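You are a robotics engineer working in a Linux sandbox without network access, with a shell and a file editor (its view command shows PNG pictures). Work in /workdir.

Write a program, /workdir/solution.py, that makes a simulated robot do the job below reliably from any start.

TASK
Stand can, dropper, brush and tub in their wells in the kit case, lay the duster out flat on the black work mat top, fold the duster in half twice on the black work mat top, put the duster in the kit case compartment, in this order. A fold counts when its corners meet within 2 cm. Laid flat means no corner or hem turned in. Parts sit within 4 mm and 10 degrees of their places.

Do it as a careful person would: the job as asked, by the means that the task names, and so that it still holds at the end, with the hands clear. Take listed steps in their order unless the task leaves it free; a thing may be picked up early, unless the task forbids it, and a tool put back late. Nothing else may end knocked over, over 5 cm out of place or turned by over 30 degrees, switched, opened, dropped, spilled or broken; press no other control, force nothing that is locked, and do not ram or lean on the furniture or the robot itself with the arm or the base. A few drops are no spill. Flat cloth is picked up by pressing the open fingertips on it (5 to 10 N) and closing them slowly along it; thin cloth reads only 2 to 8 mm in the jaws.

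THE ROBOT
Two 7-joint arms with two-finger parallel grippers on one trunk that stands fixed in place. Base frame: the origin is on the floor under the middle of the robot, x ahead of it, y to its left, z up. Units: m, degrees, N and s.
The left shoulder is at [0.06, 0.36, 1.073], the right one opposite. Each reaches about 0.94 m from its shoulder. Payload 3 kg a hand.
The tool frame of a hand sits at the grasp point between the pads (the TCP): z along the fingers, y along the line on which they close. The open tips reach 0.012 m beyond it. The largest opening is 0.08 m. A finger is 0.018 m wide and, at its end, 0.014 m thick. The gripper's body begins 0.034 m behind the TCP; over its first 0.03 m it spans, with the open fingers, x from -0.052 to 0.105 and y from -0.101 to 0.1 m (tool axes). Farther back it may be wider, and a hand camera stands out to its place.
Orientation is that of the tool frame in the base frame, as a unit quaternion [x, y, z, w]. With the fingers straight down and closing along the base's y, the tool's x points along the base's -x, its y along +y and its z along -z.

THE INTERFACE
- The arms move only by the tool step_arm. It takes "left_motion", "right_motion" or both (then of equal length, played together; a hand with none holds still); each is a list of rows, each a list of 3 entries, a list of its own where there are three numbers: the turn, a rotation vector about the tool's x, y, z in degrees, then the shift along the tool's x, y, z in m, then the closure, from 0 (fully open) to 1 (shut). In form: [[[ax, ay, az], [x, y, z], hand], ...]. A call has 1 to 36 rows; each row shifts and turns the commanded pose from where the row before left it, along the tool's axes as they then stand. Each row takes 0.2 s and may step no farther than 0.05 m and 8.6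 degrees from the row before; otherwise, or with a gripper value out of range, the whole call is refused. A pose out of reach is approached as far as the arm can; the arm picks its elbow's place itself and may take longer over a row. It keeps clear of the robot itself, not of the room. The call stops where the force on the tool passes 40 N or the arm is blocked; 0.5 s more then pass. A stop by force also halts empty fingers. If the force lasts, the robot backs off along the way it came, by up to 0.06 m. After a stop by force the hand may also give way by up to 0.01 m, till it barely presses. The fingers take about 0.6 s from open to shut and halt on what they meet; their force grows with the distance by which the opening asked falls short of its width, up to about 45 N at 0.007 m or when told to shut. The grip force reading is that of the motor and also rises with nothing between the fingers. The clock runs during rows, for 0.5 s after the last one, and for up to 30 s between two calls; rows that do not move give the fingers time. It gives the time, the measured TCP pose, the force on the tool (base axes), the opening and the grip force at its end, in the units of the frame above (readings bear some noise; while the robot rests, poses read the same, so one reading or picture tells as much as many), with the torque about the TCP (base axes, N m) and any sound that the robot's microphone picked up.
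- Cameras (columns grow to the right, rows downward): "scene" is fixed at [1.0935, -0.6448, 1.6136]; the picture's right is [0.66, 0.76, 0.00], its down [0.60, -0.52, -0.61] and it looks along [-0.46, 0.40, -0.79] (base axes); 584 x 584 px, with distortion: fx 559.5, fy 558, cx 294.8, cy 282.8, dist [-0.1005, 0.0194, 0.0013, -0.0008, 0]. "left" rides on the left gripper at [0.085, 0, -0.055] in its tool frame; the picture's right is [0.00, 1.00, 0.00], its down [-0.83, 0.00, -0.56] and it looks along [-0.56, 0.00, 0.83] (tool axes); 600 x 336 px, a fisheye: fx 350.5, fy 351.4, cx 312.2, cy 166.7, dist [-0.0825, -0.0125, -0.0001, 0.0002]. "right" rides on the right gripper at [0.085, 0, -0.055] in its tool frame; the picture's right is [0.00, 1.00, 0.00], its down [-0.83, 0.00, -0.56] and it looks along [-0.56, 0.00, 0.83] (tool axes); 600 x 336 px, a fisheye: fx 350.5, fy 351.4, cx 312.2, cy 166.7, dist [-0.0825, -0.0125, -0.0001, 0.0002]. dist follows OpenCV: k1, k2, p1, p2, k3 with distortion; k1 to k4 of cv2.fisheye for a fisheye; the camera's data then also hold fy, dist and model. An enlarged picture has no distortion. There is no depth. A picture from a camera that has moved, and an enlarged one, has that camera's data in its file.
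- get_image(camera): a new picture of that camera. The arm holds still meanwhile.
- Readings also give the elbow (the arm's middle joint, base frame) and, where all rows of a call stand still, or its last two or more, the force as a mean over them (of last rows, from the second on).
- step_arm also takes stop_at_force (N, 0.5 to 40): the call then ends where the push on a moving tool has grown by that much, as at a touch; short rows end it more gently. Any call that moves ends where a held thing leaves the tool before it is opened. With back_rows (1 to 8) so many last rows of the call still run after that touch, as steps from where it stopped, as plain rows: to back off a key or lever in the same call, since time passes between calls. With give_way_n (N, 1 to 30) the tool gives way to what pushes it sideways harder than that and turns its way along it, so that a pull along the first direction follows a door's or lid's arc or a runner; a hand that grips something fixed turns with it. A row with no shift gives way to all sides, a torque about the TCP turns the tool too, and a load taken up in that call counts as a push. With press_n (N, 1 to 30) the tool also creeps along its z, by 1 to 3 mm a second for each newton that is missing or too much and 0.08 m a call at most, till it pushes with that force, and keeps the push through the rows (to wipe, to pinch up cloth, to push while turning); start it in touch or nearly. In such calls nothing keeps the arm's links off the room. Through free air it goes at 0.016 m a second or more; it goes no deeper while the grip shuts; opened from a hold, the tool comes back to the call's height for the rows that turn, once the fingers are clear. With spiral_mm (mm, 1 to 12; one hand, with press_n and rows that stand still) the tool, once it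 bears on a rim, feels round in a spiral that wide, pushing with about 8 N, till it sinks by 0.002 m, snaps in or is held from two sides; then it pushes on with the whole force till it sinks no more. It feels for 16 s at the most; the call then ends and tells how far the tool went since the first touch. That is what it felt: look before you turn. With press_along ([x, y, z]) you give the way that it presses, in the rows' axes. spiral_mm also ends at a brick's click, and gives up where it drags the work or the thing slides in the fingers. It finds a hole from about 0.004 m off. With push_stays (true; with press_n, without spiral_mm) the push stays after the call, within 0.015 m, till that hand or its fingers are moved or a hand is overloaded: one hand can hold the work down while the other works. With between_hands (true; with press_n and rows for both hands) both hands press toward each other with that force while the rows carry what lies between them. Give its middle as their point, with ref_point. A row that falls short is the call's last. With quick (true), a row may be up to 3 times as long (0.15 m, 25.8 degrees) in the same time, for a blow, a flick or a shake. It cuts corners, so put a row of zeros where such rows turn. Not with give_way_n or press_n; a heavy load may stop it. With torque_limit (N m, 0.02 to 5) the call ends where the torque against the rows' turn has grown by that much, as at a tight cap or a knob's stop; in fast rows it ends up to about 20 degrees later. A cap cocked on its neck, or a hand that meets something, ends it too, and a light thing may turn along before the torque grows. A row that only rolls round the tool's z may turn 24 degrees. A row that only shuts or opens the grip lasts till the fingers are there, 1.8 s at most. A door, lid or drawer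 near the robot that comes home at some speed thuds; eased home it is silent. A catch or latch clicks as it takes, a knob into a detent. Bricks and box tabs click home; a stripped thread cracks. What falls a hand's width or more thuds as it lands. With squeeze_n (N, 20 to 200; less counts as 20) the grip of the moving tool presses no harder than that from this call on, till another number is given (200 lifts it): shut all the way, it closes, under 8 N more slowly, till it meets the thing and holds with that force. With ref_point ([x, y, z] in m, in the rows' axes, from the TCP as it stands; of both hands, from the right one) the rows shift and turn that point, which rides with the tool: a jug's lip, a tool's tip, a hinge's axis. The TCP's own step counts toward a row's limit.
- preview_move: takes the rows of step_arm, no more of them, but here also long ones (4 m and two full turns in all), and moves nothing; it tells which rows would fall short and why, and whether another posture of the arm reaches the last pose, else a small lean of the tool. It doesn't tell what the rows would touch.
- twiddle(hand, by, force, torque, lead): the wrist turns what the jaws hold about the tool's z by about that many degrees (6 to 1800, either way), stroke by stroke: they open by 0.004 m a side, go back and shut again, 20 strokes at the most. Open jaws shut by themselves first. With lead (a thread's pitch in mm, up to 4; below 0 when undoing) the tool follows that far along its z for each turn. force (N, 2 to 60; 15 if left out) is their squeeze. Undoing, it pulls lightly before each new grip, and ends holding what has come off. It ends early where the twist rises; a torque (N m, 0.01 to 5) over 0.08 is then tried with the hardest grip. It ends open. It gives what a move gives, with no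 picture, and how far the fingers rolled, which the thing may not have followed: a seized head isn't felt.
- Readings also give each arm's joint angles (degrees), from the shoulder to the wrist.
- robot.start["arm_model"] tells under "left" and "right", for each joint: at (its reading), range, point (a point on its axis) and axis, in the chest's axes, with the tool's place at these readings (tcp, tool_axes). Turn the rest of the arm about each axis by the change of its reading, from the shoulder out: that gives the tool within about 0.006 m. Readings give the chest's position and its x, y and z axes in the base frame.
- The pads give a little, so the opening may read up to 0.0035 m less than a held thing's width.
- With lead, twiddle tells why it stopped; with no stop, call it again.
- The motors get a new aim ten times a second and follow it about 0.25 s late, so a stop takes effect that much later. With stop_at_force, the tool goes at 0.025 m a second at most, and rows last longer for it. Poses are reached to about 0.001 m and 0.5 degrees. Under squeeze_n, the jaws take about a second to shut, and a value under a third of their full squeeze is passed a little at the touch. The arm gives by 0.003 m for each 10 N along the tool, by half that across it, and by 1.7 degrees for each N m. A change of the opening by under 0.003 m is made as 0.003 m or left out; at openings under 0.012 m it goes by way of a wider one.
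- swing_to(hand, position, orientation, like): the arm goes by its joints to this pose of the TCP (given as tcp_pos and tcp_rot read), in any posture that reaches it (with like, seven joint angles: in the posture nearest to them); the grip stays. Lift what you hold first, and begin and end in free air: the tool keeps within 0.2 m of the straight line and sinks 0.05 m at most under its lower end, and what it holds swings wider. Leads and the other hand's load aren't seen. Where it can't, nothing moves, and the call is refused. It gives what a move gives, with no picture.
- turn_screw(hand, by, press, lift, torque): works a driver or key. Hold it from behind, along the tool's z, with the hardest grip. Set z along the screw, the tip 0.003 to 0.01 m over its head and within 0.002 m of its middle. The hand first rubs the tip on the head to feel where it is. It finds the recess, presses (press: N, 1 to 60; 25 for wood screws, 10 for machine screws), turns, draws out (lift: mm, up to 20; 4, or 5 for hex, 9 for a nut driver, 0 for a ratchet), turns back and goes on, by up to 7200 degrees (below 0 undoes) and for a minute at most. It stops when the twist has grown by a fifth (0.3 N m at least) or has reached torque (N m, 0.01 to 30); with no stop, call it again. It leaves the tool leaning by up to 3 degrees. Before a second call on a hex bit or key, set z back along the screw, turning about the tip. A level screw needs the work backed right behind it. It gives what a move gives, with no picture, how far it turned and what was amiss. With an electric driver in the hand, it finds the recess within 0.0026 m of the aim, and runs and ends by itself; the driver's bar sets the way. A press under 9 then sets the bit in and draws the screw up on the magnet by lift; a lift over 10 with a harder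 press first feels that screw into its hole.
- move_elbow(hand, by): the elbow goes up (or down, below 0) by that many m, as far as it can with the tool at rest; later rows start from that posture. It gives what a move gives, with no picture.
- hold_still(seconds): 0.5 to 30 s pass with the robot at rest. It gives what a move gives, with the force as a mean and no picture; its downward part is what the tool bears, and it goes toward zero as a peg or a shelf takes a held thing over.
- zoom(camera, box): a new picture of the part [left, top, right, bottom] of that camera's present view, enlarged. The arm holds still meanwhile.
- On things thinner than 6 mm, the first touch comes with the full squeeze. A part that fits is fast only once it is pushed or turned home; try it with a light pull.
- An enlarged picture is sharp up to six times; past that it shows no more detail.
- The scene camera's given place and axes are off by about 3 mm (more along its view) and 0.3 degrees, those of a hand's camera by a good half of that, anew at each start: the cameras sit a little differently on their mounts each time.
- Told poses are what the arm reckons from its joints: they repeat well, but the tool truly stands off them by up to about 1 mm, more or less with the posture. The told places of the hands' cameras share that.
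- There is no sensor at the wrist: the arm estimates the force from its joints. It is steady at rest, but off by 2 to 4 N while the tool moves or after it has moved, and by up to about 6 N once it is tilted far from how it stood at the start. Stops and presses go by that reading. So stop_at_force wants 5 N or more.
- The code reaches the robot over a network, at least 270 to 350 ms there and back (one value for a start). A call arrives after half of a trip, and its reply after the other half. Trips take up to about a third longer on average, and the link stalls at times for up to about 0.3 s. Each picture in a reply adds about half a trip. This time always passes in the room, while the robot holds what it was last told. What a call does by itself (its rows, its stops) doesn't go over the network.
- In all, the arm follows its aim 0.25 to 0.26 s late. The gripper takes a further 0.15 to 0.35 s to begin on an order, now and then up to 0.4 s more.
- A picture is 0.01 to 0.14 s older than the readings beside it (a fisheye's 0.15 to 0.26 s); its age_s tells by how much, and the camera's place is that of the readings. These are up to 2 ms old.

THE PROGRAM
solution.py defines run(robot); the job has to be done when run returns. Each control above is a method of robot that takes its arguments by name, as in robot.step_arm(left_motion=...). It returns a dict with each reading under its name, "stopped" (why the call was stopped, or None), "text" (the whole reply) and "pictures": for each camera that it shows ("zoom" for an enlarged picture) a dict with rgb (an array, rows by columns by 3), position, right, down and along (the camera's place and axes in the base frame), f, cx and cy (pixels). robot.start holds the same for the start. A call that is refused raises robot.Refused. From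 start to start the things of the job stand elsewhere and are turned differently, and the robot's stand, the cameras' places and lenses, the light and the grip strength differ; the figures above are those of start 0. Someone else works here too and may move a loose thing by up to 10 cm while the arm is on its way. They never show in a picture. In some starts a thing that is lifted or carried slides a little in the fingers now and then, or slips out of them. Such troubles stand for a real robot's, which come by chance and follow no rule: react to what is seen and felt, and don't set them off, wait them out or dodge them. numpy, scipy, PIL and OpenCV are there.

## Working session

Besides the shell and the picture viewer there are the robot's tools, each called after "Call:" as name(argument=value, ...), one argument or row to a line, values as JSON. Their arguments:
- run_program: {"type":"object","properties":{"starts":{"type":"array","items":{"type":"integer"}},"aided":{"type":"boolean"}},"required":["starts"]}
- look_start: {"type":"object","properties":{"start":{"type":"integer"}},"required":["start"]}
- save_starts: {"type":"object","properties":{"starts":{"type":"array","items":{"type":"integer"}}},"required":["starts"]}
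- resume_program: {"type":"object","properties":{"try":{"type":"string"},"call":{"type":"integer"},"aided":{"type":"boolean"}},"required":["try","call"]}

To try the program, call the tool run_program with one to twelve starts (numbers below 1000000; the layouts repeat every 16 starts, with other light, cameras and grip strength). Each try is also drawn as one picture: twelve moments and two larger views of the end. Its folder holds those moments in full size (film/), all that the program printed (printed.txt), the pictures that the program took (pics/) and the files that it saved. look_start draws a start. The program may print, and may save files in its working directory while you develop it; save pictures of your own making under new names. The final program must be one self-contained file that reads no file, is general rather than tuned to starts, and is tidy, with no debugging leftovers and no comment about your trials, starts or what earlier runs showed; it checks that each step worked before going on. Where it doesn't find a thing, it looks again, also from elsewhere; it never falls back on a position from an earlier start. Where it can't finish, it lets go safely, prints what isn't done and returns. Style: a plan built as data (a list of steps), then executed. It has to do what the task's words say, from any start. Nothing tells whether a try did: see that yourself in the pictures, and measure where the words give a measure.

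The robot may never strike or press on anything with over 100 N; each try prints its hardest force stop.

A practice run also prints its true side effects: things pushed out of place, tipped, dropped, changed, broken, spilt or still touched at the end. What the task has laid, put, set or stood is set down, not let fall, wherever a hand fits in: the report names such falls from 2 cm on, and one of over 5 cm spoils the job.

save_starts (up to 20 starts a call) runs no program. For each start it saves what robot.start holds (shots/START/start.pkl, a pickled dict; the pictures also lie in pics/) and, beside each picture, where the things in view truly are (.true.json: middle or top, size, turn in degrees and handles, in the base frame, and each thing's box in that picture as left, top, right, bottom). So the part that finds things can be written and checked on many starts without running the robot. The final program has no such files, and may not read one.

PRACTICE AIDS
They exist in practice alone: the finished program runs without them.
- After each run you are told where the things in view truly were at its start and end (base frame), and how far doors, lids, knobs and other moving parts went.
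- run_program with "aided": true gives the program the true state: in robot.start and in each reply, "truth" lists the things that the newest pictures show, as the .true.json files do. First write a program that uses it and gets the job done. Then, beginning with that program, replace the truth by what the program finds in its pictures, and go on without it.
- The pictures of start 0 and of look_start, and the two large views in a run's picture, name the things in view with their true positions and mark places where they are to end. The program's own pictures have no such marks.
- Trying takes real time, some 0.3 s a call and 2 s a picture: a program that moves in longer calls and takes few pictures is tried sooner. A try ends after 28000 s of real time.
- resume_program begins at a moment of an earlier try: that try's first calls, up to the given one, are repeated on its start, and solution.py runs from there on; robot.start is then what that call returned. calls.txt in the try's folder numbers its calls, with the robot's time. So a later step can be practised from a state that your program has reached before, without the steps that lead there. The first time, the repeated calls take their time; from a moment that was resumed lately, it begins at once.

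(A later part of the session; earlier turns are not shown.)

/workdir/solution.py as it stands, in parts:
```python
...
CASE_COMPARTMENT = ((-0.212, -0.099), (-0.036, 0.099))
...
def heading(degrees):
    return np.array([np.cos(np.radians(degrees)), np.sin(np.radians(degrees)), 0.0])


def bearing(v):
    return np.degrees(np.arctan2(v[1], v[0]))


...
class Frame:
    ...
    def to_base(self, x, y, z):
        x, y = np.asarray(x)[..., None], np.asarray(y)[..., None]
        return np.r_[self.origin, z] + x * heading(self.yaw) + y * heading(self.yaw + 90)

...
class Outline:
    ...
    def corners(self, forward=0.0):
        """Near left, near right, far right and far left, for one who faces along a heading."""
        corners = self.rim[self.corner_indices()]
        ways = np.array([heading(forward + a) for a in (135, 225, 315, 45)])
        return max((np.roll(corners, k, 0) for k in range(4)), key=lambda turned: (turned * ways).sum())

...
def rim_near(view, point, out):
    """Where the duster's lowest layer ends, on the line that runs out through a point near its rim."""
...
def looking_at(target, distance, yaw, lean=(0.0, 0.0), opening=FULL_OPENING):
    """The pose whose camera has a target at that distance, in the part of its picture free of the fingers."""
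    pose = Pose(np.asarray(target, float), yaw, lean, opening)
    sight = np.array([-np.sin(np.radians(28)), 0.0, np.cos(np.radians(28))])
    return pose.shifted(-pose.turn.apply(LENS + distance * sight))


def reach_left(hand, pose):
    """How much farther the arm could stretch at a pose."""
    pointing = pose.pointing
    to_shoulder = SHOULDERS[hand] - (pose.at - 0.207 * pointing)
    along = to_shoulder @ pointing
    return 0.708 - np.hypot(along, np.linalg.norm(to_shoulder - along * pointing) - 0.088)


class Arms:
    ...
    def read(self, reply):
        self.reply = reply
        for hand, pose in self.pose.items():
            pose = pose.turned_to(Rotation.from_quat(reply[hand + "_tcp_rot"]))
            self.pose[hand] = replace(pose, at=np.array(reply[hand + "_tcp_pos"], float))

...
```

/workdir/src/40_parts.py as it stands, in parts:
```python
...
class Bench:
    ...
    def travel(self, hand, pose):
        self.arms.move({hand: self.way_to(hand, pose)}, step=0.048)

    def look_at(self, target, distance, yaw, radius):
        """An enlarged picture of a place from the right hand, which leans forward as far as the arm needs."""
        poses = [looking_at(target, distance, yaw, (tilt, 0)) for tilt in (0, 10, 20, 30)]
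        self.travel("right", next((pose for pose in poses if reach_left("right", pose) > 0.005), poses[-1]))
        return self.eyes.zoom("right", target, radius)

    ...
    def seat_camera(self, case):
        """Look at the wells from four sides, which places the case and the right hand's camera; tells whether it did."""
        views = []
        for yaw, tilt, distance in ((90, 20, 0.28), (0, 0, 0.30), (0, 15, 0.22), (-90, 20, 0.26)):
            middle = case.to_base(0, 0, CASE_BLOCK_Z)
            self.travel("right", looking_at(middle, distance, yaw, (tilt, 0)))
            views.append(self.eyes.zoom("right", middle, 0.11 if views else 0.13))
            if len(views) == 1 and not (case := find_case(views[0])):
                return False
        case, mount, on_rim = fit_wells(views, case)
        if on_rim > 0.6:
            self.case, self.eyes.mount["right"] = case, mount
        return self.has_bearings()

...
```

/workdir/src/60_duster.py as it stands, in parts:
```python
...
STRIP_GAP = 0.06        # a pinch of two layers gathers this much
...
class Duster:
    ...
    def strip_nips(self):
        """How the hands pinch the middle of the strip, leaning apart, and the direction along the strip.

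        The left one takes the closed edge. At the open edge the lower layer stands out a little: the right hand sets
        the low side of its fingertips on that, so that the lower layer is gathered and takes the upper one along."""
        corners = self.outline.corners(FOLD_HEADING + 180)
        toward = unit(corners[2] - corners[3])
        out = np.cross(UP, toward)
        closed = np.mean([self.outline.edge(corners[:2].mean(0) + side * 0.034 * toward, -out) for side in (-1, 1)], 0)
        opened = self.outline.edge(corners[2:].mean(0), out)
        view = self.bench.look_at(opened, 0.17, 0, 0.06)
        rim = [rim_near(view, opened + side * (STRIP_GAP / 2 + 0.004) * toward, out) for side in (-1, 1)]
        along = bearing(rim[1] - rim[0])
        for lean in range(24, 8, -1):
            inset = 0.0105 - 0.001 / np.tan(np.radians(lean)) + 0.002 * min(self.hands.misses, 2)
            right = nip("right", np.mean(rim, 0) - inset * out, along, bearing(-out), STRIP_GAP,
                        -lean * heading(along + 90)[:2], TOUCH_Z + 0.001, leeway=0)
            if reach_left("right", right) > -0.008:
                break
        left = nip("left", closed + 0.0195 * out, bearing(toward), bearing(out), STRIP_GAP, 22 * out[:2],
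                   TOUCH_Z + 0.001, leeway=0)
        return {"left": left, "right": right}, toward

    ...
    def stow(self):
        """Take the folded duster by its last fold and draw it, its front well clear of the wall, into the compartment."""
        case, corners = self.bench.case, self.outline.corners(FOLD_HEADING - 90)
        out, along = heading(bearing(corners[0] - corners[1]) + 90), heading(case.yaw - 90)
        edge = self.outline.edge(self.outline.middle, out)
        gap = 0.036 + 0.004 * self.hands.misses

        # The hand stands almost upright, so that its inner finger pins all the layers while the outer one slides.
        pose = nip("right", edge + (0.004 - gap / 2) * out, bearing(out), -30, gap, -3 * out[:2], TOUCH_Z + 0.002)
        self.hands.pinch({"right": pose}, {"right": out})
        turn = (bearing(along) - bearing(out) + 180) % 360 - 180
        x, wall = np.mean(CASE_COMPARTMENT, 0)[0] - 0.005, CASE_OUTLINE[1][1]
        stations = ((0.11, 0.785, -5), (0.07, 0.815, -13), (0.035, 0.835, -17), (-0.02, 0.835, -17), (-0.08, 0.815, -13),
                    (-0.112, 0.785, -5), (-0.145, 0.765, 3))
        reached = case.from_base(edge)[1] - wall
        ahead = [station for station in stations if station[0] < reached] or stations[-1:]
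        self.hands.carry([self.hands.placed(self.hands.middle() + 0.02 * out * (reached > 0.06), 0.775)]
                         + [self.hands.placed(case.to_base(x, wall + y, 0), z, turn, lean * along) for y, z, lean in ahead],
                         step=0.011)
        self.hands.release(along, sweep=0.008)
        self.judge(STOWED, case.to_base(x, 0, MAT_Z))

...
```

View /tmp/m.png

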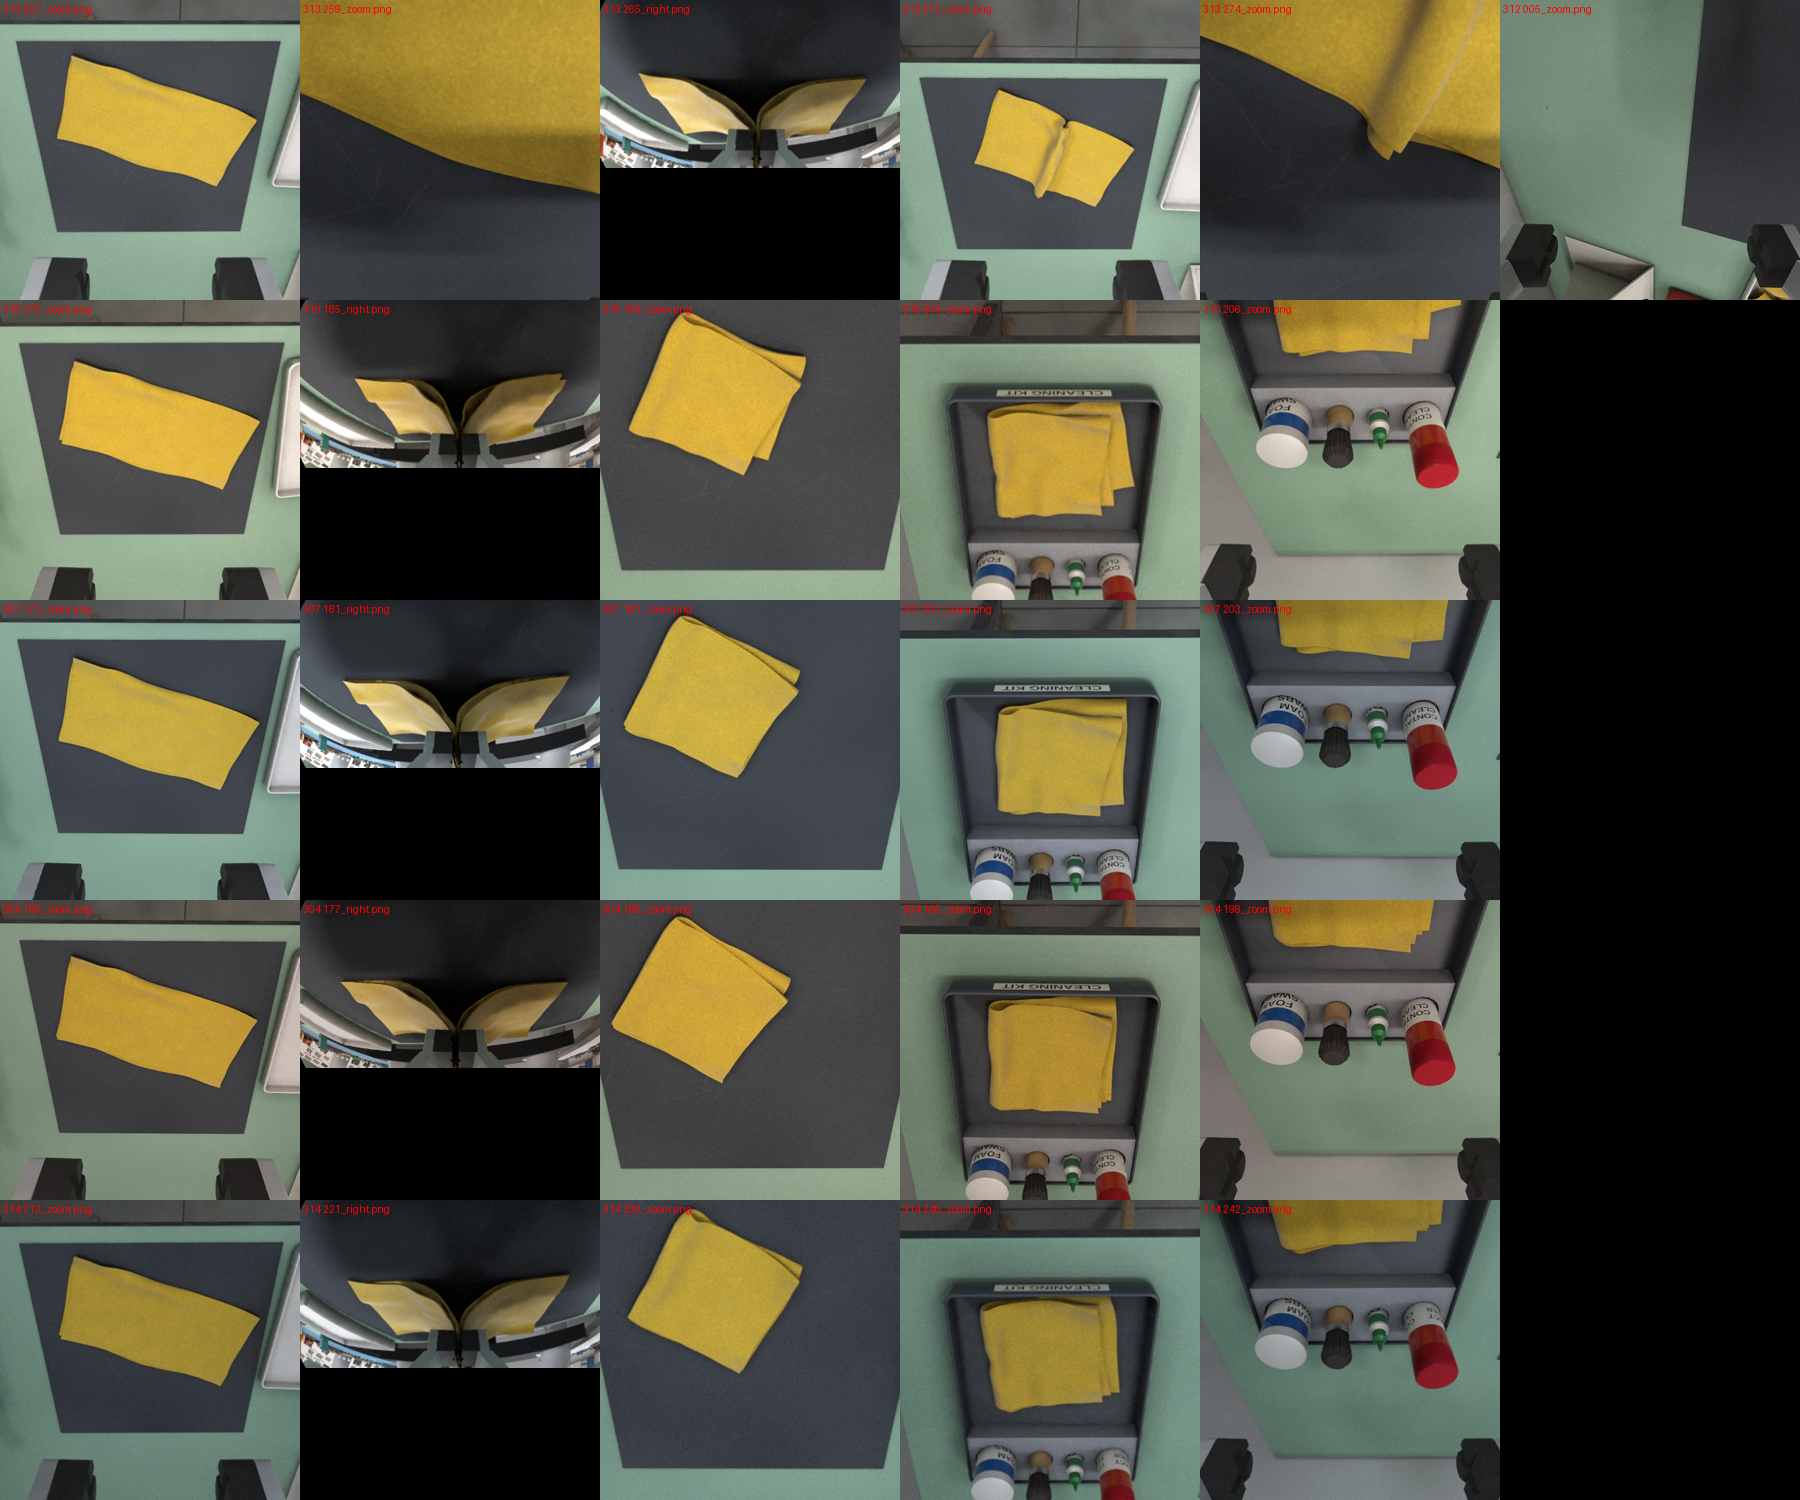

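```bash
cd /workdir && for r in $(ls runs | cut -c1-3 | sort -u | tail -45); do f=$(ls -d runs/${r}_* | head -1)/solution.py; [ -f $f ] && echo "$r $(sed -n '/def stow(self/,/pinch(/p' $f | grep -i 'edge *=\|edge,\|nip(' | tr -s ' ' | tr '\n' '|' | cut -c1-210)"; done | uniq -f1 | tail -20
python3 - <<'EOF'
import numpy as np, glob, sys, json
from PIL import Image
g={}; exec(open('/workdir/solution.py').read(),g)
for c in ((0.85,-0.517),(0.8,-0.567),(0.8,-0.517),(0.85,-0.567)):
    print(c,[round(g['reach_left']('right',g['looking_at']([*c,0.7695],d,y,(t,0)))*1e3) for y,t,d in ((90, 20, 0.28), (0, 0, 0.30), (0, 15, 0.22), (-90, 20, 0.26))])
def load(p):
    d=json.load(open(p[:-3]+'json')); d['rgb']=np.array(Image.open(p).convert('RGB')); return g['View'](d)
for n in ('003_scene','005_zoom'):
    c=g['find_case'](load(f'/workdir/runs/103_start312/pics/{n}.png')); print(n,c)
    if c: print([round(g['reach_left']('right',g['looking_at'](c.to_base(0,0,0.7695),d,y,(t,0)))*1e3) for y,t,d in ((90, 20, 0.28), (0, 0, 0.30), (0, 15, 0.22), (-90, 20, 0.26))])
for p in sorted(glob.glob('/workdir/runs/103_start312/film/*'))[-3:]: print(p)
EOF
```

```text
059  edge = middle + out * ((rim - middle) @ out)[np.abs(np.cross(rim - middle, out)[:, 2]) < 0.012].max()| self.hands.pinch({"right": nip("right", edge - 0.009 * out, bearing(out), -30, gap, -8 * out[:2], TOUCH_Z 
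066  edge = middle + out * ((rim - middle) @ out)[np.abs(np.cross(rim - middle, out)[:, 2]) < 0.012].max()| self.hands.pinch({"right": nip("right", edge - 0.0065 * out, bearing(out), -30, gap, -8 * out[:2], TOUCH_Z
070  edge = middle + out * ((rim - middle) @ out)[np.abs(np.cross(rim - middle, out)[:, 2]) < 0.012].max()| self.hands.pinch({"right": nip("right", edge + (0.006 - gap / 2) * out, bearing(out), -30, gap, -8 * out[:
086  edge = middle + out * ((rim - middle) @ out)[np.abs(np.cross(rim - middle, out)[:, 2]) < 0.012].max()| self.hands.pinch({"right": nip("right", edge + (0.004 - gap / 2) * out, bearing(out), -30, gap, -3 * out[:
097  edge = self.outline.edge(self.outline.middle, out)| self.hands.pinch({"right": nip("right", edge + (0.004 - gap / 2) * out, bearing(out), -30, gap, -3 * out[:2], TOUCH_Z + 0.002)},|
103  edge = self.outline.edge(self.outline.middle, out)| pose = nip("right", edge + (0.004 - gap / 2) * out, bearing(out), -30, gap, -3 * out[:2], TOUCH_Z + 0.002)|
(0.85, -0.517) [105, 36, 93, 120]
(0.8, -0.567) [135, 71, 128, 158]
(0.8, -0.517) [153, 84, 141, 169]
(0.85, -0.567) [89, 24, 80, 109]
003_scene Frame(origin=array([ 0.938, -0.146]), yaw=0.0)
[29, -62, -7, 2]
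005_zoom Frame(origin=array([ 0.929, -0.119]), yaw=0.0)
[32, -61, -6, 2]
/workdir/runs/103_start312/film/09_49s.png
/workdir/runs/103_start312/film/10_56s.png
/workdir/runs/103_start312/film/11_61s.png
```

```bash
cd /workdir && cp -r src src_103 && python3 - <<'EOF'
def sub(p,a,b):
    s=open(p).read(); assert s.count(a)==1,(p,a); open(p,'w').write(s.replace(a,b))
sub('src/40_parts.py','''            self.travel("right", looking_at(middle, distance, yaw, (tilt, 0)))
            views.append(''','''            pose = looking_at(middle, distance, yaw, (tilt, 0))
            if reach_left("right", pose) < -0.01:
                return False
            self.travel("right", pose)
            views.append(''')
sub('src/60_duster.py','''        closed = np.mean([self.outline.edge(corners[:2].mean(0) + side * 0.034 * toward, -out) for side in (-1, 1)], 0)
        opened = self.outline.edge(corners[2:].mean(0), out)
        view = self.bench.look_at(opened, 0.17, 0, 0.06)
        rim = [rim_near(view, opened + side * (STRIP_GAP / 2 + 0.004) * toward, out) for side in (-1, 1)]
''','''        fingers = np.outer((-1, 1), (STRIP_GAP / 2 + 0.004) * toward)
        closed = np.mean([self.outline.edge(point, -out) for point in corners[:2].mean(0) + fingers], 0)
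        opened = [self.outline.edge(point, out) for point in corners[2:].mean(0) + fingers]
        view = self.bench.look_at(np.mean(opened, 0), 0.17, 0, 0.06)
        rim = [rim_near(view, point, out) for point in opened]
''')
sub('src/60_duster.py','''        edge = self.outline.edge(self.outline.middle, out)
''','''        # A pinch staggers the layers; toward the closed side that moves their corners least.
        edge = self.outline.edge(self.outline.middle + 0.015 * heading(bearing(out) - 90), out)
''')
sub('src/60_duster.py',"np.mean(CASE_COMPARTMENT, 0)[0] - 0.005,","np.mean(CASE_COMPARTMENT, 0)[0] - 0.011,")
EOF
cat src/[0-8]*.py > solution.py; awk 'length>125' solution.py | wc -l; python3 - <<'EOF'
import numpy as np, glob, json
from PIL import Image
g={}; exec(open('/workdir/solution.py').read(),g)
def load(p):
    d=json.load(open(p[:-3]+'json')); d['rgb']=np.array(Image.open(p).convert('RGB')); return g['View'](d)
class B: pass
for s,a,b_,m in ((313,'272','274',-0.195),(313,'257','259',-0.195),(310,'175','178',-0.145)):
    P=f'/workdir/runs/103_start{s}/pics/'
    b=B(); b.arms=b.eyes=None; b.look_at=lambda *x: load(P+b_+'_zoom.png')
    d=g['Duster'](b); d.outline=g['find_duster'](load(P+a+'_zoom.png'),np.array([0.73,m,0.742]),0.26)
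    n,t=d.strip_nips(); print(s,{h:(p.at.round(3),round(p.yaw)) for h,p in n.items()},t.round(2))
b.case=g['Frame'](np.array([0.8,-0.517]),0.0); d.outline=g['find_duster'](load(P+'194_zoom.png'),np.array([0.73,m,0.742]),0.26)
print(d.outline.corners(70).round(3))
def pinch(n,o): d.hands.held=n; print(n)
d.hands.pinch=pinch; d.hands.carry=lambda w,step: print([x['right'].at.round(3) for x in w]); d.hands.release=lambda *a,**k:0; d.judge=lambda *a:0
d.stow()
EOF
cp solution.py solution_104.bak
```

```text
0
313 {'left': (array([ 0.63 , -0.164,  0.761]), -24), 'right': (array([ 0.736, -0.208,  0.761]), 153)} [-0.41 -0.91  0.  ]
313 {'left': (array([ 0.631, -0.173,  0.761]), -20), 'right': (array([ 0.742, -0.211,  0.761]), 158)} [-0.34 -0.94  0.  ]
310 {'left': (array([ 0.639, -0.118,  0.761]), -19), 'right': (array([ 0.751, -0.151,  0.761]), 161)} [-0.33 -0.95  0.  ]
[[ 0.576 -0.205  0.745]
 [ 0.697 -0.272  0.745]
 [ 0.753 -0.153  0.745]
 [ 0.62  -0.092  0.745]]
{'right': Pose(at=array([ 0.62320939, -0.22141381,  0.75948355]), yaw=np.float64(-28.82547152060654), lean=array([1.4464296 , 2.62827727]), opening=0.036)}
[array([ 0.614, -0.239,  0.775]), array([ 0.665, -0.304,  0.785]), array([ 0.665, -0.344,  0.815]), array([ 0.665, -0.379,  0.835]), array([ 0.665, -0.434,  0.835]), array([ 0.665, -0.494,  0.815]), array([ 0.665, -0.526,  0.785]), array([ 0.665, -0.559,  0.765])]
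```

Call:
run_program(
  starts=[316,317,318,319,320,321,322,323,326,328,329,330],
)

```text
start 316: the program ran to its end; ended at 398 s after 173 calls; force stops 0; side effects: none; picture: runs/104_start316/film.png
truly, at the start (base frame, m): spray can middle [0.794, -0.376, 0.794], turned -94.0 degrees; oil dropper middle [0.859, -0.375, 0.777], turned 65.0 degrees; dusting brush middle [0.942, -0.28, 0.785], turned 164.0 degrees; swab tub middle [0.664, -0.358, 0.779], turned -119.0 degrees; duster middle [0.677, 0.145, 0.756], its own corners [[0.593, 0.236, 0.746], [0.573, 0.054, 0.745], [0.783, 0.054, 0.745], [0.786, 0.235, 0.745]], 52% lying open; black work mat top top [0.73, -0.145, 0.742], turned -90.0 degrees; kit case compartment top [0.675, -0.517, 0.744], turned -90.0 degrees; sponge middle [0.2, -0.67, 0.776]; rechargeable cell middle [0.16, -0.855, 0.771], turned 175.0 degrees; cell tray middle [0.125, -0.885, 0.767], turned 180.0 degrees; rag dish middle [0.68, 0.144, 0.751], turned -90.0 degrees; new battery middle [0.62, 0.288, 0.771], turned -82.0 degrees; thick lens middle [0.718, 0.36, 0.85], turned -90.0 degrees; reflector cup middle [0.718, 0.36, 0.833], turned -90.0 degrees; lantern head middle [0.718, 0.36, 0.825], turned -90.0 degrees
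truly, at the end (base frame, m): spray can middle [0.799, -0.445, 0.798], turned -93.0 degrees; oil dropper middle [0.799, -0.491, 0.781], turned -144.0 degrees; dusting brush middle [0.799, -0.532, 0.789], turned -156.0 degrees; swab tub middle [0.8, -0.586, 0.783], turned -79.0 degrees; duster middle [0.676, -0.511, 0.748], its own corners [[0.747, -0.457, 0.745], [0.739, -0.446, 0.745], [0.733, -0.436, 0.749], [0.732, -0.445, 0.75]], 28% lying open; black work mat top top [0.73, -0.145, 0.742], turned -90.0 degrees; kit case compartment top [0.675, -0.517, 0.744], turned -90.0 degrees; thick lens middle [0.718, 0.36, 0.85], turned -90.0 degrees; reflector cup middle [0.718, 0.36, 0.833], turned -90.0 degrees; lantern head middle [0.718, 0.36, 0.825], turned -90.0 degrees; kit case middle [0.71, -0.517, 0.757], turned -90.0 degrees; new battery middle [0.62, 0.288, 0.771], turned -82.0 degrees; lantern body middle [0.718, 0.36, 0.769], turned -90.0 degrees; sponge middle [0.2, -0.67, 0.776]
all done

start 317: the program ran to its end; ended at 1008 s after 579 calls; force stops 0; side effects: ck swabs on the floor; picture: runs/104_start317/film.png
truly, at the start (base frame, m): spray can middle [0.882, -0.387, 0.794], turned -176.0 degrees; oil dropper middle [0.614, -0.378, 0.777], turned 47.0 degrees; dusting brush middle [0.673, -0.355, 0.785], turned -101.0 degrees; swab tub middle [0.764, -0.35, 0.779], turned -75.0 degrees; duster middle [0.667, 0.151, 0.756], its own corners [[0.585, 0.244, 0.746], [0.561, 0.063, 0.745], [0.771, 0.059, 0.745], [0.777, 0.24, 0.745]], 54% lying open; black work mat top top [0.73, -0.145, 0.742], turned -90.0 degrees; kit case compartment top [0.675, -0.517, 0.744], turned -90.0 degrees; rag dish middle [0.67, 0.151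, 0.751], turned -91.0 degrees; new battery middle [0.62, 0.288, 0.771], turned -82.0 degrees; thick lens middle [0.718, 0.36, 0.85], turned -90.0 degrees; reflector cup middle [0.718, 0.36, 0.833], turned -90.0 degrees; lantern head middle [0.718, 0.36, 0.825], turned -90.0 degrees; kit case middle [0.71, -0.517, 0.757], turned -90.0 degrees
truly, at the end (base frame, m): spray can middle [0.799, -0.445, 0.798], turned -176.0 degrees; oil dropper middle [0.8, -0.49, 0.781], turned 51.0 degrees; dusting brush middle [0.799, -0.531, 0.789], turned -68.0 degrees; swab tub middle [0.352, -0.074, 0.024], turned -109.0 degrees; duster middle [0.667, 0.151, 0.756], its own corners [[0.585, 0.244, 0.746], [0.561, 0.063, 0.745], [0.771, 0.059, 0.745], [0.777, 0.24, 0.745]], 54% lying open; black work mat top top [0.73, -0.145, 0.742], turned -90.0 degrees; kit case compartment top [0.675, -0.517, 0.744], turned -90.0 degrees; thick lens middle [0.718, 0.36, 0.85], turned -90.0 degrees; reflector cup middle [0.718, 0.36, 0.833], turned -90.0 degrees; lantern head middle [0.718, 0.36, 0.825], turned -90.0 degrees; kit case middle [0.71, -0.517, 0.757], turned -90.0 degrees; new battery middle [0.62, 0.288, 0.771], turned -82.0 degrees; lantern body middle [0.718, 0.36, 0.769], turned -90.0 degrees; sponge middle [0.2, -0.67, 0.776]
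stand the dropper in its well: the dropper does not go into its well
stand the dropper in its well: stopped in row 18 (right hand): the held thing left the tool; the commanded pose is now the measured one
stand the tub in its well: stopped in row 9 (right hand): the held thing left the tool; the commanded pose is now the measured one
stand the tub in its well: the tub is not to be seen
stand the tub in its well: the tub is not to be seen
stand the tub in its well: the tub is not to be seen
stand the tub in its well: the tub is not to be seen
stand the tub in its well: the tub is not to be seen
stand the tub in its well: the tub is not to be seen
stand the tub in its well: the tub is not to be seen
stand the tub in its well: the tub is not to be seen
stand the tub in its well: the tub is not to be seen
stand the tub in its well: the tub is not to be seen
stand the tub in its well: the tub is not to be seen
stand the tub in its well: the tub is not to be seen
stand the tub in its well: the tub is not to be seen
stand the tub in its well: the tub is not to be seen
stand the tub in its well: the tub is not to be seen
not done: stand the tub in its well; open the duster out on the mat; lay the duster flat; fold the duster once; fold the duster again; put the duster in the compartment

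start 318: the program ran to its end; ended at 357 s after 163 calls; force stops 0; side effects: none; picture: runs/104_start318/film.png
truly, at the start (base frame, m): spray can middle [0.806, -0.336, 0.794], turned -51.0 degrees; oil dropper middle [0.632, -0.258, 0.779], turned -163.0 degrees; dusting brush middle [0.631, -0.375, 0.785], turned -118.0 degrees; swab tub middle [0.736, -0.351, 0.779], turned -96.0 degrees; duster middle [0.667, 0.153, 0.756], its own corners [[0.584, 0.246, 0.746], [0.562, 0.064, 0.745], [0.772, 0.061, 0.745], [0.777, 0.242, 0.745]], 53% lying open; black work mat top top [0.73, -0.145, 0.742], turned -90.0 degrees; kit case compartment top [0.675, -0.517, 0.744], turned -90.0 degrees; kit case middle [0.71, -0.517, 0.757], turned -90.0 degrees; rag dish middle [0.669, 0.153, 0.751], turned -91.0 degrees; new battery middle [0.62, 0.288, 0.771], turned -82.0 degrees
truly, at the end (base frame, m): spray can middle [0.801, -0.445, 0.798], turned -50.0 degrees; oil dropper middle [0.8, -0.491, 0.781], turned -83.0 degrees; dusting brush middle [0.8, -0.532, 0.789], turned -89.0 degrees; swab tub middle [0.801, -0.585, 0.783], turned -46.0 degrees; duster middle [0.668, -0.513, 0.749], its own corners [[0.728, -0.446, 0.746], [0.72, -0.44, 0.745], [0.715, -0.436, 0.748], [0.721, -0.442, 0.746]], 28% lying open; black work mat top top [0.73, -0.145, 0.742], turned -90.0 degrees; kit case compartment top [0.675, -0.517, 0.744], turned -90.0 degrees; thick lens middle [0.718, 0.36, 0.85], turned -90.0 degrees; reflector cup middle [0.718, 0.36, 0.833], turned -90.0 degrees; lantern head middle [0.718, 0.36, 0.825], turned -90.0 degrees; kit case middle [0.71, -0.517, 0.757], turned -90.0 degrees; new battery middle [0.62, 0.288,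 0.771], turned -82.0 degrees; lantern body middle [0.718, 0.36, 0.769], turned -90.0 degrees; sponge middle [0.2, -0.67, 0.776]
all done

start 319: the program ran to its end; ended at 359 s after 165 calls; force stops 0; side effects: none; picture: runs/104_start319/film.png
truly, at the start (base frame, m): spray can middle [0.836, -0.36, 0.794], turned -116.0 degrees; oil dropper middle [0.583, -0.36, 0.777], turned -171.0 degrees; dusting brush middle [0.677, -0.369, 0.785], turned 157.0 degrees; swab tub middle [0.757, -0.357, 0.779], turned -82.0 degrees; duster middle [0.677, 0.149, 0.756], its own corners [[0.595, 0.242, 0.746], [0.57, 0.06, 0.745], [0.78, 0.056, 0.745], [0.787, 0.236, 0.745]], 54% lying open; black work mat top top [0.73, -0.145, 0.742], turned -90.0 degrees; kit case compartment top [0.675, -0.517, 0.744], turned -90.0 degrees; rag dish middle [0.679, 0.148, 0.751], turned -92.0 degrees; new battery middle [0.62, 0.288, 0.771], turned -82.0 degrees; kit case middle [0.71, -0.517, 0.757], turned -90.0 degrees; thick lens middle [0.718, 0.36, 0.85], turned -90.0 degrees; reflector cup middle [0.718, 0.36, 0.833], turned -90.0 degrees; lantern head middle [0.718, 0.36, 0.825], turned -90.0 degrees
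truly, at the end (base frame, m): spray can middle [0.801, -0.445, 0.798], turned -115.0 degrees; oil dropper middle [0.799, -0.49, 0.781], turned -111.0 degrees; dusting brush middle [0.799, -0.531, 0.789], turned 175.0 degrees; swab tub middle [0.801, -0.584, 0.783], turned -23.0 degrees; duster middle [0.676, -0.517, 0.748], its own corners [[0.753, -0.463, 0.745], [0.725, -0.441, 0.745], [0.722, -0.436, 0.747], [0.73, -0.448, 0.747]], 29% lying open; black work mat top top [0.73, -0.145, 0.742], turned -90.0 degrees; kit case compartment top [0.675, -0.517, 0.744], turned -90.0 degrees; thick lens middle [0.718, 0.36, 0.85], turned -90.0 degrees; reflector cup middle [0.718, 0.36, 0.833], turned -90.0 degrees; lantern head middle [0.718, 0.36, 0.825], turned -90.0 degrees; kit case middle [0.71, -0.517, 0.757], turned -90.0 degrees; new battery middle [0.62, 0.288, 0.771], turned -82.0 degrees; lantern body middle [0.718, 0.36, 0.769], turned -90.0 degrees; sponge middle [0.2, -0.67, 0.776]
all done

start 320: the program ran to its end; ended at 369 s after 164 calls; force stops 0; side effects: none; picture: runs/104_start320/film.png
truly, at the start (base frame, m): spray can middle [0.677, -0.42, 0.794], turned 55.0 degrees; oil dropper middle [0.837, -0.4, 0.777], turned 15.0 degrees; dusting brush middle [0.759, -0.408, 0.785], turned 17.0 degrees; swab tub middle [0.906, -0.482, 0.779], turned 120.0 degrees; duster middle [0.677, 0.079, 0.756], its own corners [[0.595, 0.172, 0.746], [0.572, -0.01, 0.745], [0.782, -0.013, 0.745], [0.787, 0.168, 0.745]], 54% lying open; black work mat top top [0.73, -0.195, 0.742], turned -90.0 degrees; kit case compartment top [0.675, -0.567, 0.744], turned -90.0 degrees; rag dish middle [0.68, 0.079, 0.751], turned -91.0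 degrees; new battery middle [0.62, 0.238, 0.771], turned -82.0 degrees; thick lens middle [0.718, 0.31, 0.85], turned -90.0 degrees; reflector cup middle [0.718, 0.31, 0.833], turned -90.0 degrees; lantern head middle [0.718, 0.31, 0.825], turned -90.0 degrees; scrap tray middle [0.862, 0.21, 0.755], turned -90.0 degrees; lantern body middle [0.718, 0.31, 0.769], turned -90.0 degrees
truly, at the end (base frame, m): spray can middle [0.801, -0.497, 0.798], turned 55.0 degrees; oil dropper middle [0.799, -0.543, 0.781], turned 65.0 degrees; dusting brush middle [0.8, -0.584, 0.789], turned 67.0 degrees; swab tub middle [0.799, -0.638, 0.783], turned -170.0 degrees; duster middle [0.676, -0.558, 0.748], its own corners [[0.754, -0.51, 0.745], [0.735, -0.489, 0.745], [0.73, -0.483, 0.749], [0.737, -0.494, 0.749]], 29% lying open; black work mat top top [0.73, -0.195, 0.742], turned -90.0 degrees; kit case compartment top [0.675, -0.568, 0.744], turned -90.0 degrees; thick lens middle [0.718, 0.31, 0.85], turned -90.0 degrees; kit case middle [0.71, -0.568, 0.757], turned -90.0 degrees; lantern head middle [0.718, 0.31, 0.825], turned -90.0 degrees; new battery middle [0.62, 0.238, 0.771], turned -82.0 degrees; lantern body middle [0.718, 0.31, 0.769], turned -90.0 degrees
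all done

start 321: the program ran to its end; ended at 420 s after 195 calls; force stops 0; side effects: none; picture: runs/104_start321/film.png
truly, at the start (base frame, m): spray can middle [0.773, -0.357, 0.794], turned -177.0 degrees; oil dropper middle [0.687, -0.365, 0.777], turned 154.0 degrees; dusting brush middle [0.614, -0.33, 0.786], turned 77.0 degrees; swab tub middle [0.942, -0.356, 0.779], turned -161.0 degrees; duster middle [0.738, 0.13, 0.756], its own corners [[0.653, 0.221, 0.746], [0.634, 0.039, 0.745], [0.844, 0.04, 0.745], [0.846, 0.221, 0.745]], 54% lying open; black work mat top top [0.78, -0.145, 0.742], turned -90.0 degrees; kit case compartment top [0.725, -0.517, 0.744], turned -90.0 degrees; new battery middle [0.67, 0.288, 0.771], turned -82.0 degrees; rag dish middle [0.74, 0.13, 0.751], turned -90.0 degrees; kit case middle [0.76, -0.517, 0.757], turned -90.0 degrees; thick lens middle [0.768, 0.36, 0.85], turned -90.0 degrees; lantern head middle [0.768, 0.36, 0.825], turned -90.0 degrees
truly, at the end (base frame, m): spray can middle [0.85, -0.446, 0.798], turned -177.0 degrees; oil dropper middle [0.851, -0.489, 0.781], turned 133.0 degrees; dusting brush middle [0.85, -0.531, 0.789], turned 18.0 degrees; swab tub middle [0.851, -0.585, 0.783], turned -121.0 degrees; duster middle [0.725, -0.515, 0.749], its own corners [[0.802, -0.457, 0.745], [0.781, -0.447, 0.745], [0.778, -0.445, 0.747], [0.785, -0.448, 0.747]], 27% lying open; black work mat top top [0.78, -0.145, 0.742], turned -90.0 degrees; kit case compartment top [0.726, -0.517, 0.744], turned -90.0 degrees; thick lens middle [0.768, 0.36, 0.85], turned -90.0 degrees; new battery middle [0.67, 0.288, 0.771], turned -82.0 degrees; lantern head middle [0.768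, 0.36, 0.825], turned -90.0 degrees; kit case middle [0.761, -0.517, 0.757], turned -90.0 degrees; sponge middle [0.25, -0.67, 0.776]; lantern body middle [0.768, 0.36, 0.769], turned -90.0 degrees
all done

start 322: the program ran to its end; ended at 371 s after 168 calls; force stops 0; side effects: none; picture: runs/104_start322/film.png
truly, at the start (base frame, m): spray can middle [0.912, -0.381, 0.794], turned 56.0 degrees; oil dropper middle [0.584, -0.354, 0.777], turned -126.0 degrees; dusting brush middle [0.648, -0.38, 0.785], turned 71.0 degrees; swab tub middle [0.821, -0.34, 0.779], turned -124.0 degrees; duster middle [0.682, 0.126, 0.756], its own corners [[0.601, 0.22, 0.746], [0.575, 0.038, 0.745], [0.785, 0.032, 0.745], [0.793, 0.213, 0.745]], 53% lying open; black work mat top top [0.73, -0.145, 0.742], turned -90.0 degrees; kit case compartment top [0.675, -0.517, 0.744], turned -90.0 degrees; kit case middle [0.71, -0.517, 0.757], turned -90.0 degrees; new battery middle [0.62, 0.288, 0.771], turned -82.0 degrees; rag dish middle [0.685, 0.125, 0.751], turned -92.0 degrees
truly, at the end (base frame, m): spray can middle [0.8, -0.446, 0.798], turned 55.0 degrees; oil dropper middle [0.8, -0.492, 0.781], turned -67.0 degrees; dusting brush middle [0.801, -0.534, 0.789], turned 101.0 degrees; swab tub middle [0.801, -0.587, 0.783], turned -94.0 degrees; duster middle [0.668, -0.519, 0.749], its own corners [[0.739, -0.456, 0.745], [0.721, -0.448, 0.745], [0.714, -0.444, 0.747], [0.728, -0.451, 0.745]], 28% lying open; black work mat top top [0.73, -0.145, 0.742], turned -90.0 degrees; kit case compartment top [0.676, -0.519, 0.744], turned -90.0 degrees; thick lens middle [0.718, 0.36, 0.85], turned -90.0 degrees; reflector cup middle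 [0.718, 0.36, 0.833], turned -90.0 degrees; lantern head middle [0.718, 0.36, 0.825], turned -90.0 degrees; kit case middle [0.711, -0.519, 0.757], turned -90.0 degrees; new battery middle [0.62, 0.288, 0.771], turned -82.0 degrees; lantern body middle [0.718, 0.36, 0.769], turned -90.0 degrees; sponge middle [0.2, -0.67, 0.776]
all done

start 323: the program ran to its end; ended at 541 s after 231 calls; force stops 0; side effects: none; picture: runs/104_start323/film.png
truly, at the start (base frame, m): spray can middle [0.933, -0.355, 0.794], turned -153.0 degrees; oil dropper middle [0.583, -0.359, 0.777], turned -29.0 degrees; dusting brush middle [0.645, -0.38, 0.785], turned -97.0 degrees; swab tub middle [0.722, -0.35, 0.779], turned -81.0 degrees; duster middle [0.676, 0.133, 0.756], its own corners [[0.591, 0.223, 0.746], [0.574, 0.04, 0.745], [0.784, 0.044, 0.745], [0.783, 0.225, 0.745]], 55% lying open; black work mat top top [0.73, -0.145, 0.742], turned -90.0 degrees; kit case compartment top [0.675, -0.517, 0.744], turned -90.0 degrees; rag dish middle [0.679, 0.133, 0.751], turned -89.0 degrees; new battery middle [0.62, 0.288, 0.771], turned -82.0 degrees; kit case middle [0.71, -0.517, 0.757], turned -90.0 degrees; thick lens middle [0.718, 0.36, 0.85], turned -90.0 degrees; reflector cup middle [0.718, 0.36, 0.833], turned -90.0 degrees; lantern head middle [0.718, 0.36, 0.825], turned -90.0 degrees
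truly, at the end (base frame, m): spray can middle [0.801, -0.444, 0.798], turned -153.0 degrees; oil dropper middle [0.801, -0.49, 0.781], turned 31.0 degrees; dusting brush middle [0.802, -0.531, 0.789], turned -56.0 degrees; swab tub middle [0.802, -0.585, 0.783], turned -48.0 degrees; duster middle [0.683, -0.513, 0.748], its own corners [[0.763, -0.466, 0.745], [0.755, -0.455, 0.745], [0.728, -0.433, 0.75], [0.756, -0.464, 0.746]], 30% lying open; black work mat top top [0.73, -0.145, 0.742], turned -90.0 degrees; kit case compartment top [0.677, -0.518, 0.744], turned -90.0 degrees; thick lens middle [0.718, 0.36, 0.85], turned -90.0 degrees; lantern head middle [0.718, 0.36, 0.825], turned -90.0 degrees; kit case middle [0.712, -0.518, 0.757], turned -90.0 degrees; new battery middle [0.62, 0.288, 0.771], turned -82.0 degrees; lantern body middle [0.718, 0.36, 0.769], turned -90.0 degrees; sponge middle [0.2, -0.67, 0.776]
stand the tub in its well: stopped in row 5 (right hand): the held thing left the tool; the commanded pose is now the measured one
fold the duster again: the strip was not pinched on its middle line
fold the duster again: the strip was not pinched on its middle line
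fold the duster again: the strip was not pinched on its middle line
all done

start 326: the program ran to its end; ended at 423 s after 184 calls; force stops 0; side effects: none; picture: runs/104_start326/film.png
truly, at the start (base frame, m): spray can middle [0.936, -0.42, 0.794], turned 52.0 degrees; oil dropper middle [0.616, -0.37, 0.777], turned -17.0 degrees; dusting brush middle [0.557, -0.382, 0.785], turned -79.0 degrees; swab tub middle [0.767, -0.352, 0.779], turned 163.0 degrees; duster middle [0.676, 0.137, 0.756], its own corners [[0.582, 0.217, 0.746], [0.584, 0.033, 0.745], [0.793, 0.06, 0.745], [0.772, 0.24, 0.745]], 54% lying open; black work mat top top [0.73, -0.145, 0.742], turned -90.0 degrees; kit case compartment top [0.675, -0.517, 0.744], turned -90.0 degrees; rag dish middle [0.679, 0.137, 0.751], turned -83.0 degrees; new battery middle [0.62, 0.288, 0.771], turned -82.0 degrees; thick lens middle [0.718, 0.36, 0.85], turned -90.0 degrees; reflector cup middle [0.718, 0.36, 0.833], turned -90.0 degrees; lantern head middle [0.718, 0.36, 0.825], turned -90.0 degrees; sponge middle [0.2, -0.67, 0.776]
truly, at the end (base frame, m): spray can middle [0.801, -0.447, 0.798], turned 61.0 degrees; oil dropper middle [0.802, -0.492, 0.781], turned -77.0 degrees; dusting brush middle [0.801, -0.533, 0.789], turned -49.0 degrees; swab tub middle [0.8, -0.586, 0.783], turned -127.0 degrees; duster middle [0.674, -0.517, 0.749], its own corners [[0.748, -0.46, 0.745], [0.722, -0.441, 0.745], [0.718, -0.435, 0.748], [0.723, -0.444, 0.749]], 29% lying open; black work mat top top [0.73, -0.145, 0.742], turned -90.0 degrees; kit case compartment top [0.676, -0.518, 0.744], turned -90.0 degrees; thick lens middle [0.718, 0.36, 0.85], turned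 -90.0 degrees; lantern head middle [0.718, 0.36, 0.825], turned -90.0 degrees; kit case middle [0.711, -0.518, 0.757], turned -90.0 degrees; new battery middle [0.62, 0.288, 0.771], turned -82.0 degrees; lantern body middle [0.718, 0.36, 0.769], turned -90.0 degrees; sponge middle [0.2, -0.67, 0.776]
open the duster out on the mat: the right hand has pinched 0.0 mm of cloth
all done

start 328: the program ran to its end; ended at 360 s after 164 calls; force stops 0; side effects: none; picture: runs/104_start328/film.png
truly, at the start (base frame, m): spray can middle [0.843, -0.365, 0.794], turned -91.0 degrees; oil dropper middle [0.934, -0.329, 0.777], turned 92.0 degrees; dusting brush middle [0.694, -0.348, 0.785], turned 26.0 degrees; swab tub middle [0.785, -0.347, 0.779], turned -89.0 degrees; duster middle [0.676, 0.139, 0.756], its own corners [[0.595, 0.234, 0.746], [0.568, 0.053, 0.745], [0.778, 0.045, 0.745], [0.787, 0.226, 0.745]], 54% lying open; black work mat top top [0.73, -0.145, 0.742], turned -90.0 degrees; kit case compartment top [0.675, -0.517, 0.744], turned -90.0 degrees; rag dish middle [0.678, 0.139, 0.751], turned -92.0 degrees; new battery middle [0.62, 0.288, 0.771], turned -82.0 degrees
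truly, at the end (base frame, m): spray can middle [0.798, -0.445, 0.798], turned -91.0 degrees; oil dropper middle [0.798, -0.492, 0.781], turned 172.0 degrees; dusting brush middle [0.797, -0.531, 0.789], turned 66.0 degrees; swab tub middle [0.799, -0.586, 0.783], turned -79.0 degrees; duster middle [0.678, -0.514, 0.748], its own corners [[0.749, -0.461, 0.747], [0.742, -0.45, 0.745], [0.739, -0.444, 0.747], [0.739, -0.453, 0.749]], 29% lying open; black work mat top top [0.73, -0.145, 0.742], turned -90.0 degrees; kit case compartment top [0.674, -0.518, 0.744], turned -90.0 degrees; thick lens middle [0.718, 0.36, 0.85], turned -90.0 degrees; lantern head middle [0.718, 0.36, 0.825], turned -90.0 degrees; kit case middle [0.709, -0.518, 0.757], turned -90.0 degrees; new battery middle [0.62, 0.288, 0.771], turned -82.0 degrees; lantern body middle [0.718, 0.36, 0.769], turned -90.0 degrees; sponge middle [0.2, -0.67, 0.776]
all done

start 329: the program ran to its end; ended at 378 s after 172 calls; force stops 0; side effects: none; picture: runs/104_start329/film.png
truly, at the start (base frame, m): spray can middle [0.809, -0.418, 0.794], turned -125.0 degrees; oil dropper middle [0.656, -0.413, 0.777], turned 51.0 degrees; dusting brush middle [0.703, -0.395, 0.785], turned -10.0 degrees; swab tub middle [0.919, -0.41, 0.779], turned 49.0 degrees; duster middle [0.673, 0.102, 0.756], its own corners [[0.594, 0.198, 0.746], [0.564, 0.017, 0.745], [0.774, 0.006, 0.745], [0.786, 0.187, 0.745]], 54% lying open; black work mat top top [0.73, -0.195, 0.742], turned -90.0 degrees; kit case compartment top [0.675, -0.567, 0.744], turned -90.0 degrees; rag dish middle [0.676, 0.102, 0.751], turned -93.0 degrees; new battery middle [0.62, 0.238, 0.771], turned -82.0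 degrees; thick lens middle [0.718, 0.31, 0.85], turned -90.0 degrees; lantern head middle [0.718, 0.31, 0.825], turned -90.0 degrees; lantern body middle [0.718, 0.31, 0.769], turned -90.0 degrees
truly, at the end (base frame, m): spray can middle [0.801, -0.495, 0.798], turned -126.0 degrees; oil dropper middle [0.801, -0.54, 0.781], turned 111.0 degrees; dusting brush middle [0.799, -0.582, 0.789], turned 21.0 degrees; swab tub middle [0.801, -0.636, 0.783], turned 89.0 degrees; duster middle [0.68, -0.565, 0.749], its own corners [[0.755, -0.512, 0.745], [0.744, -0.504, 0.745], [0.739, -0.491, 0.75], [0.738, -0.5, 0.751]], 29% lying open; black work mat top top [0.73, -0.195, 0.742], turned -90.0 degrees; kit case compartment top [0.676, -0.568, 0.744], turned -90.0 degrees; thick lens middle [0.718, 0.31, 0.85], turned -90.0 degrees; kit case middle [0.711, -0.568, 0.757], turned -90.0 degrees; lantern head middle [0.718, 0.31, 0.825], turned -90.0 degrees; new battery middle [0.62, 0.238, 0.771], turned -82.0 degrees; lantern body middle [0.718, 0.31, 0.769], turned -90.0 degrees
all done

start 330: the program ran to its end; ended at 511 s after 214 calls; force stops 0; side effects: none; picture: runs/104_start330/film.png
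truly, at the start (base frame, m): spray can middle [0.74, -0.37, 0.794], turned -71.0 degrees; oil dropper middle [0.909, -0.355, 0.777], turned -5.0 degrees; dusting brush middle [0.658, -0.367, 0.785], turned 4.0 degrees; swab tub middle [0.585, -0.333, 0.78], turned -92.0 degrees; duster middle [0.673, 0.13, 0.756], its own corners [[0.594, 0.225, 0.746], [0.565, 0.044, 0.745], [0.775, 0.035, 0.745], [0.786, 0.216, 0.745]], 54% lying open; black work mat top top [0.73, -0.145, 0.742], turned -90.0 degrees; kit case compartment top [0.675, -0.517, 0.744], turned -90.0 degrees; rag dish middle [0.676, 0.13, 0.751], turned -93.0 degrees; thick lens middle [0.718, 0.36, 0.85], turned -90.0 degrees; reflector cup middle [0.718, 0.36, 0.833], turned -90.0 degrees; lantern head middle [0.718, 0.36, 0.825], turned -90.0 degrees; new battery middle [0.62, 0.288, 0.771], turned -82.0 degrees; lantern body middle [0.718, 0.36, 0.769], turned -90.0 degrees; scrap tray middle [0.862, 0.26, 0.755], turned -90.0 degrees
truly, at the end (base frame, m): spray can middle [0.8, -0.445, 0.798], turned -71.0 degrees; oil dropper middle [0.799, -0.491, 0.781], turned 55.0 degrees; dusting brush middle [0.8, -0.532, 0.789], turned 44.0 degrees; swab tub middle [0.8, -0.585, 0.783], turned -52.0 degrees; duster middle [0.678, -0.514, 0.749], its own corners [[0.751, -0.451, 0.745], [0.74, -0.445, 0.745], [0.715, -0.434, 0.753], [0.738, -0.448, 0.747]], 28% lying open; black work mat top top [0.73, -0.145, 0.742], turned -90.0 degrees; kit case compartment top [0.675, -0.517, 0.744], turned -90.0 degrees; lantern head middle [0.718, 0.36, 0.825], turned -90.0 degrees; kit case middle [0.71, -0.517, 0.757], turned -90.0 degrees; new battery middle [0.62, 0.288, 0.771], turned -82.0 degrees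; lantern body middle [0.718, 0.36, 0.769], turned -90.0 degrees; sponge middle [0.2, -0.67, 0.776]
fold the duster again: the strip was not pinched on its middle line
fold the duster again: the strip was not pinched on its middle line
fold the duster again: the strip was not pinched on its middle line
all done
```

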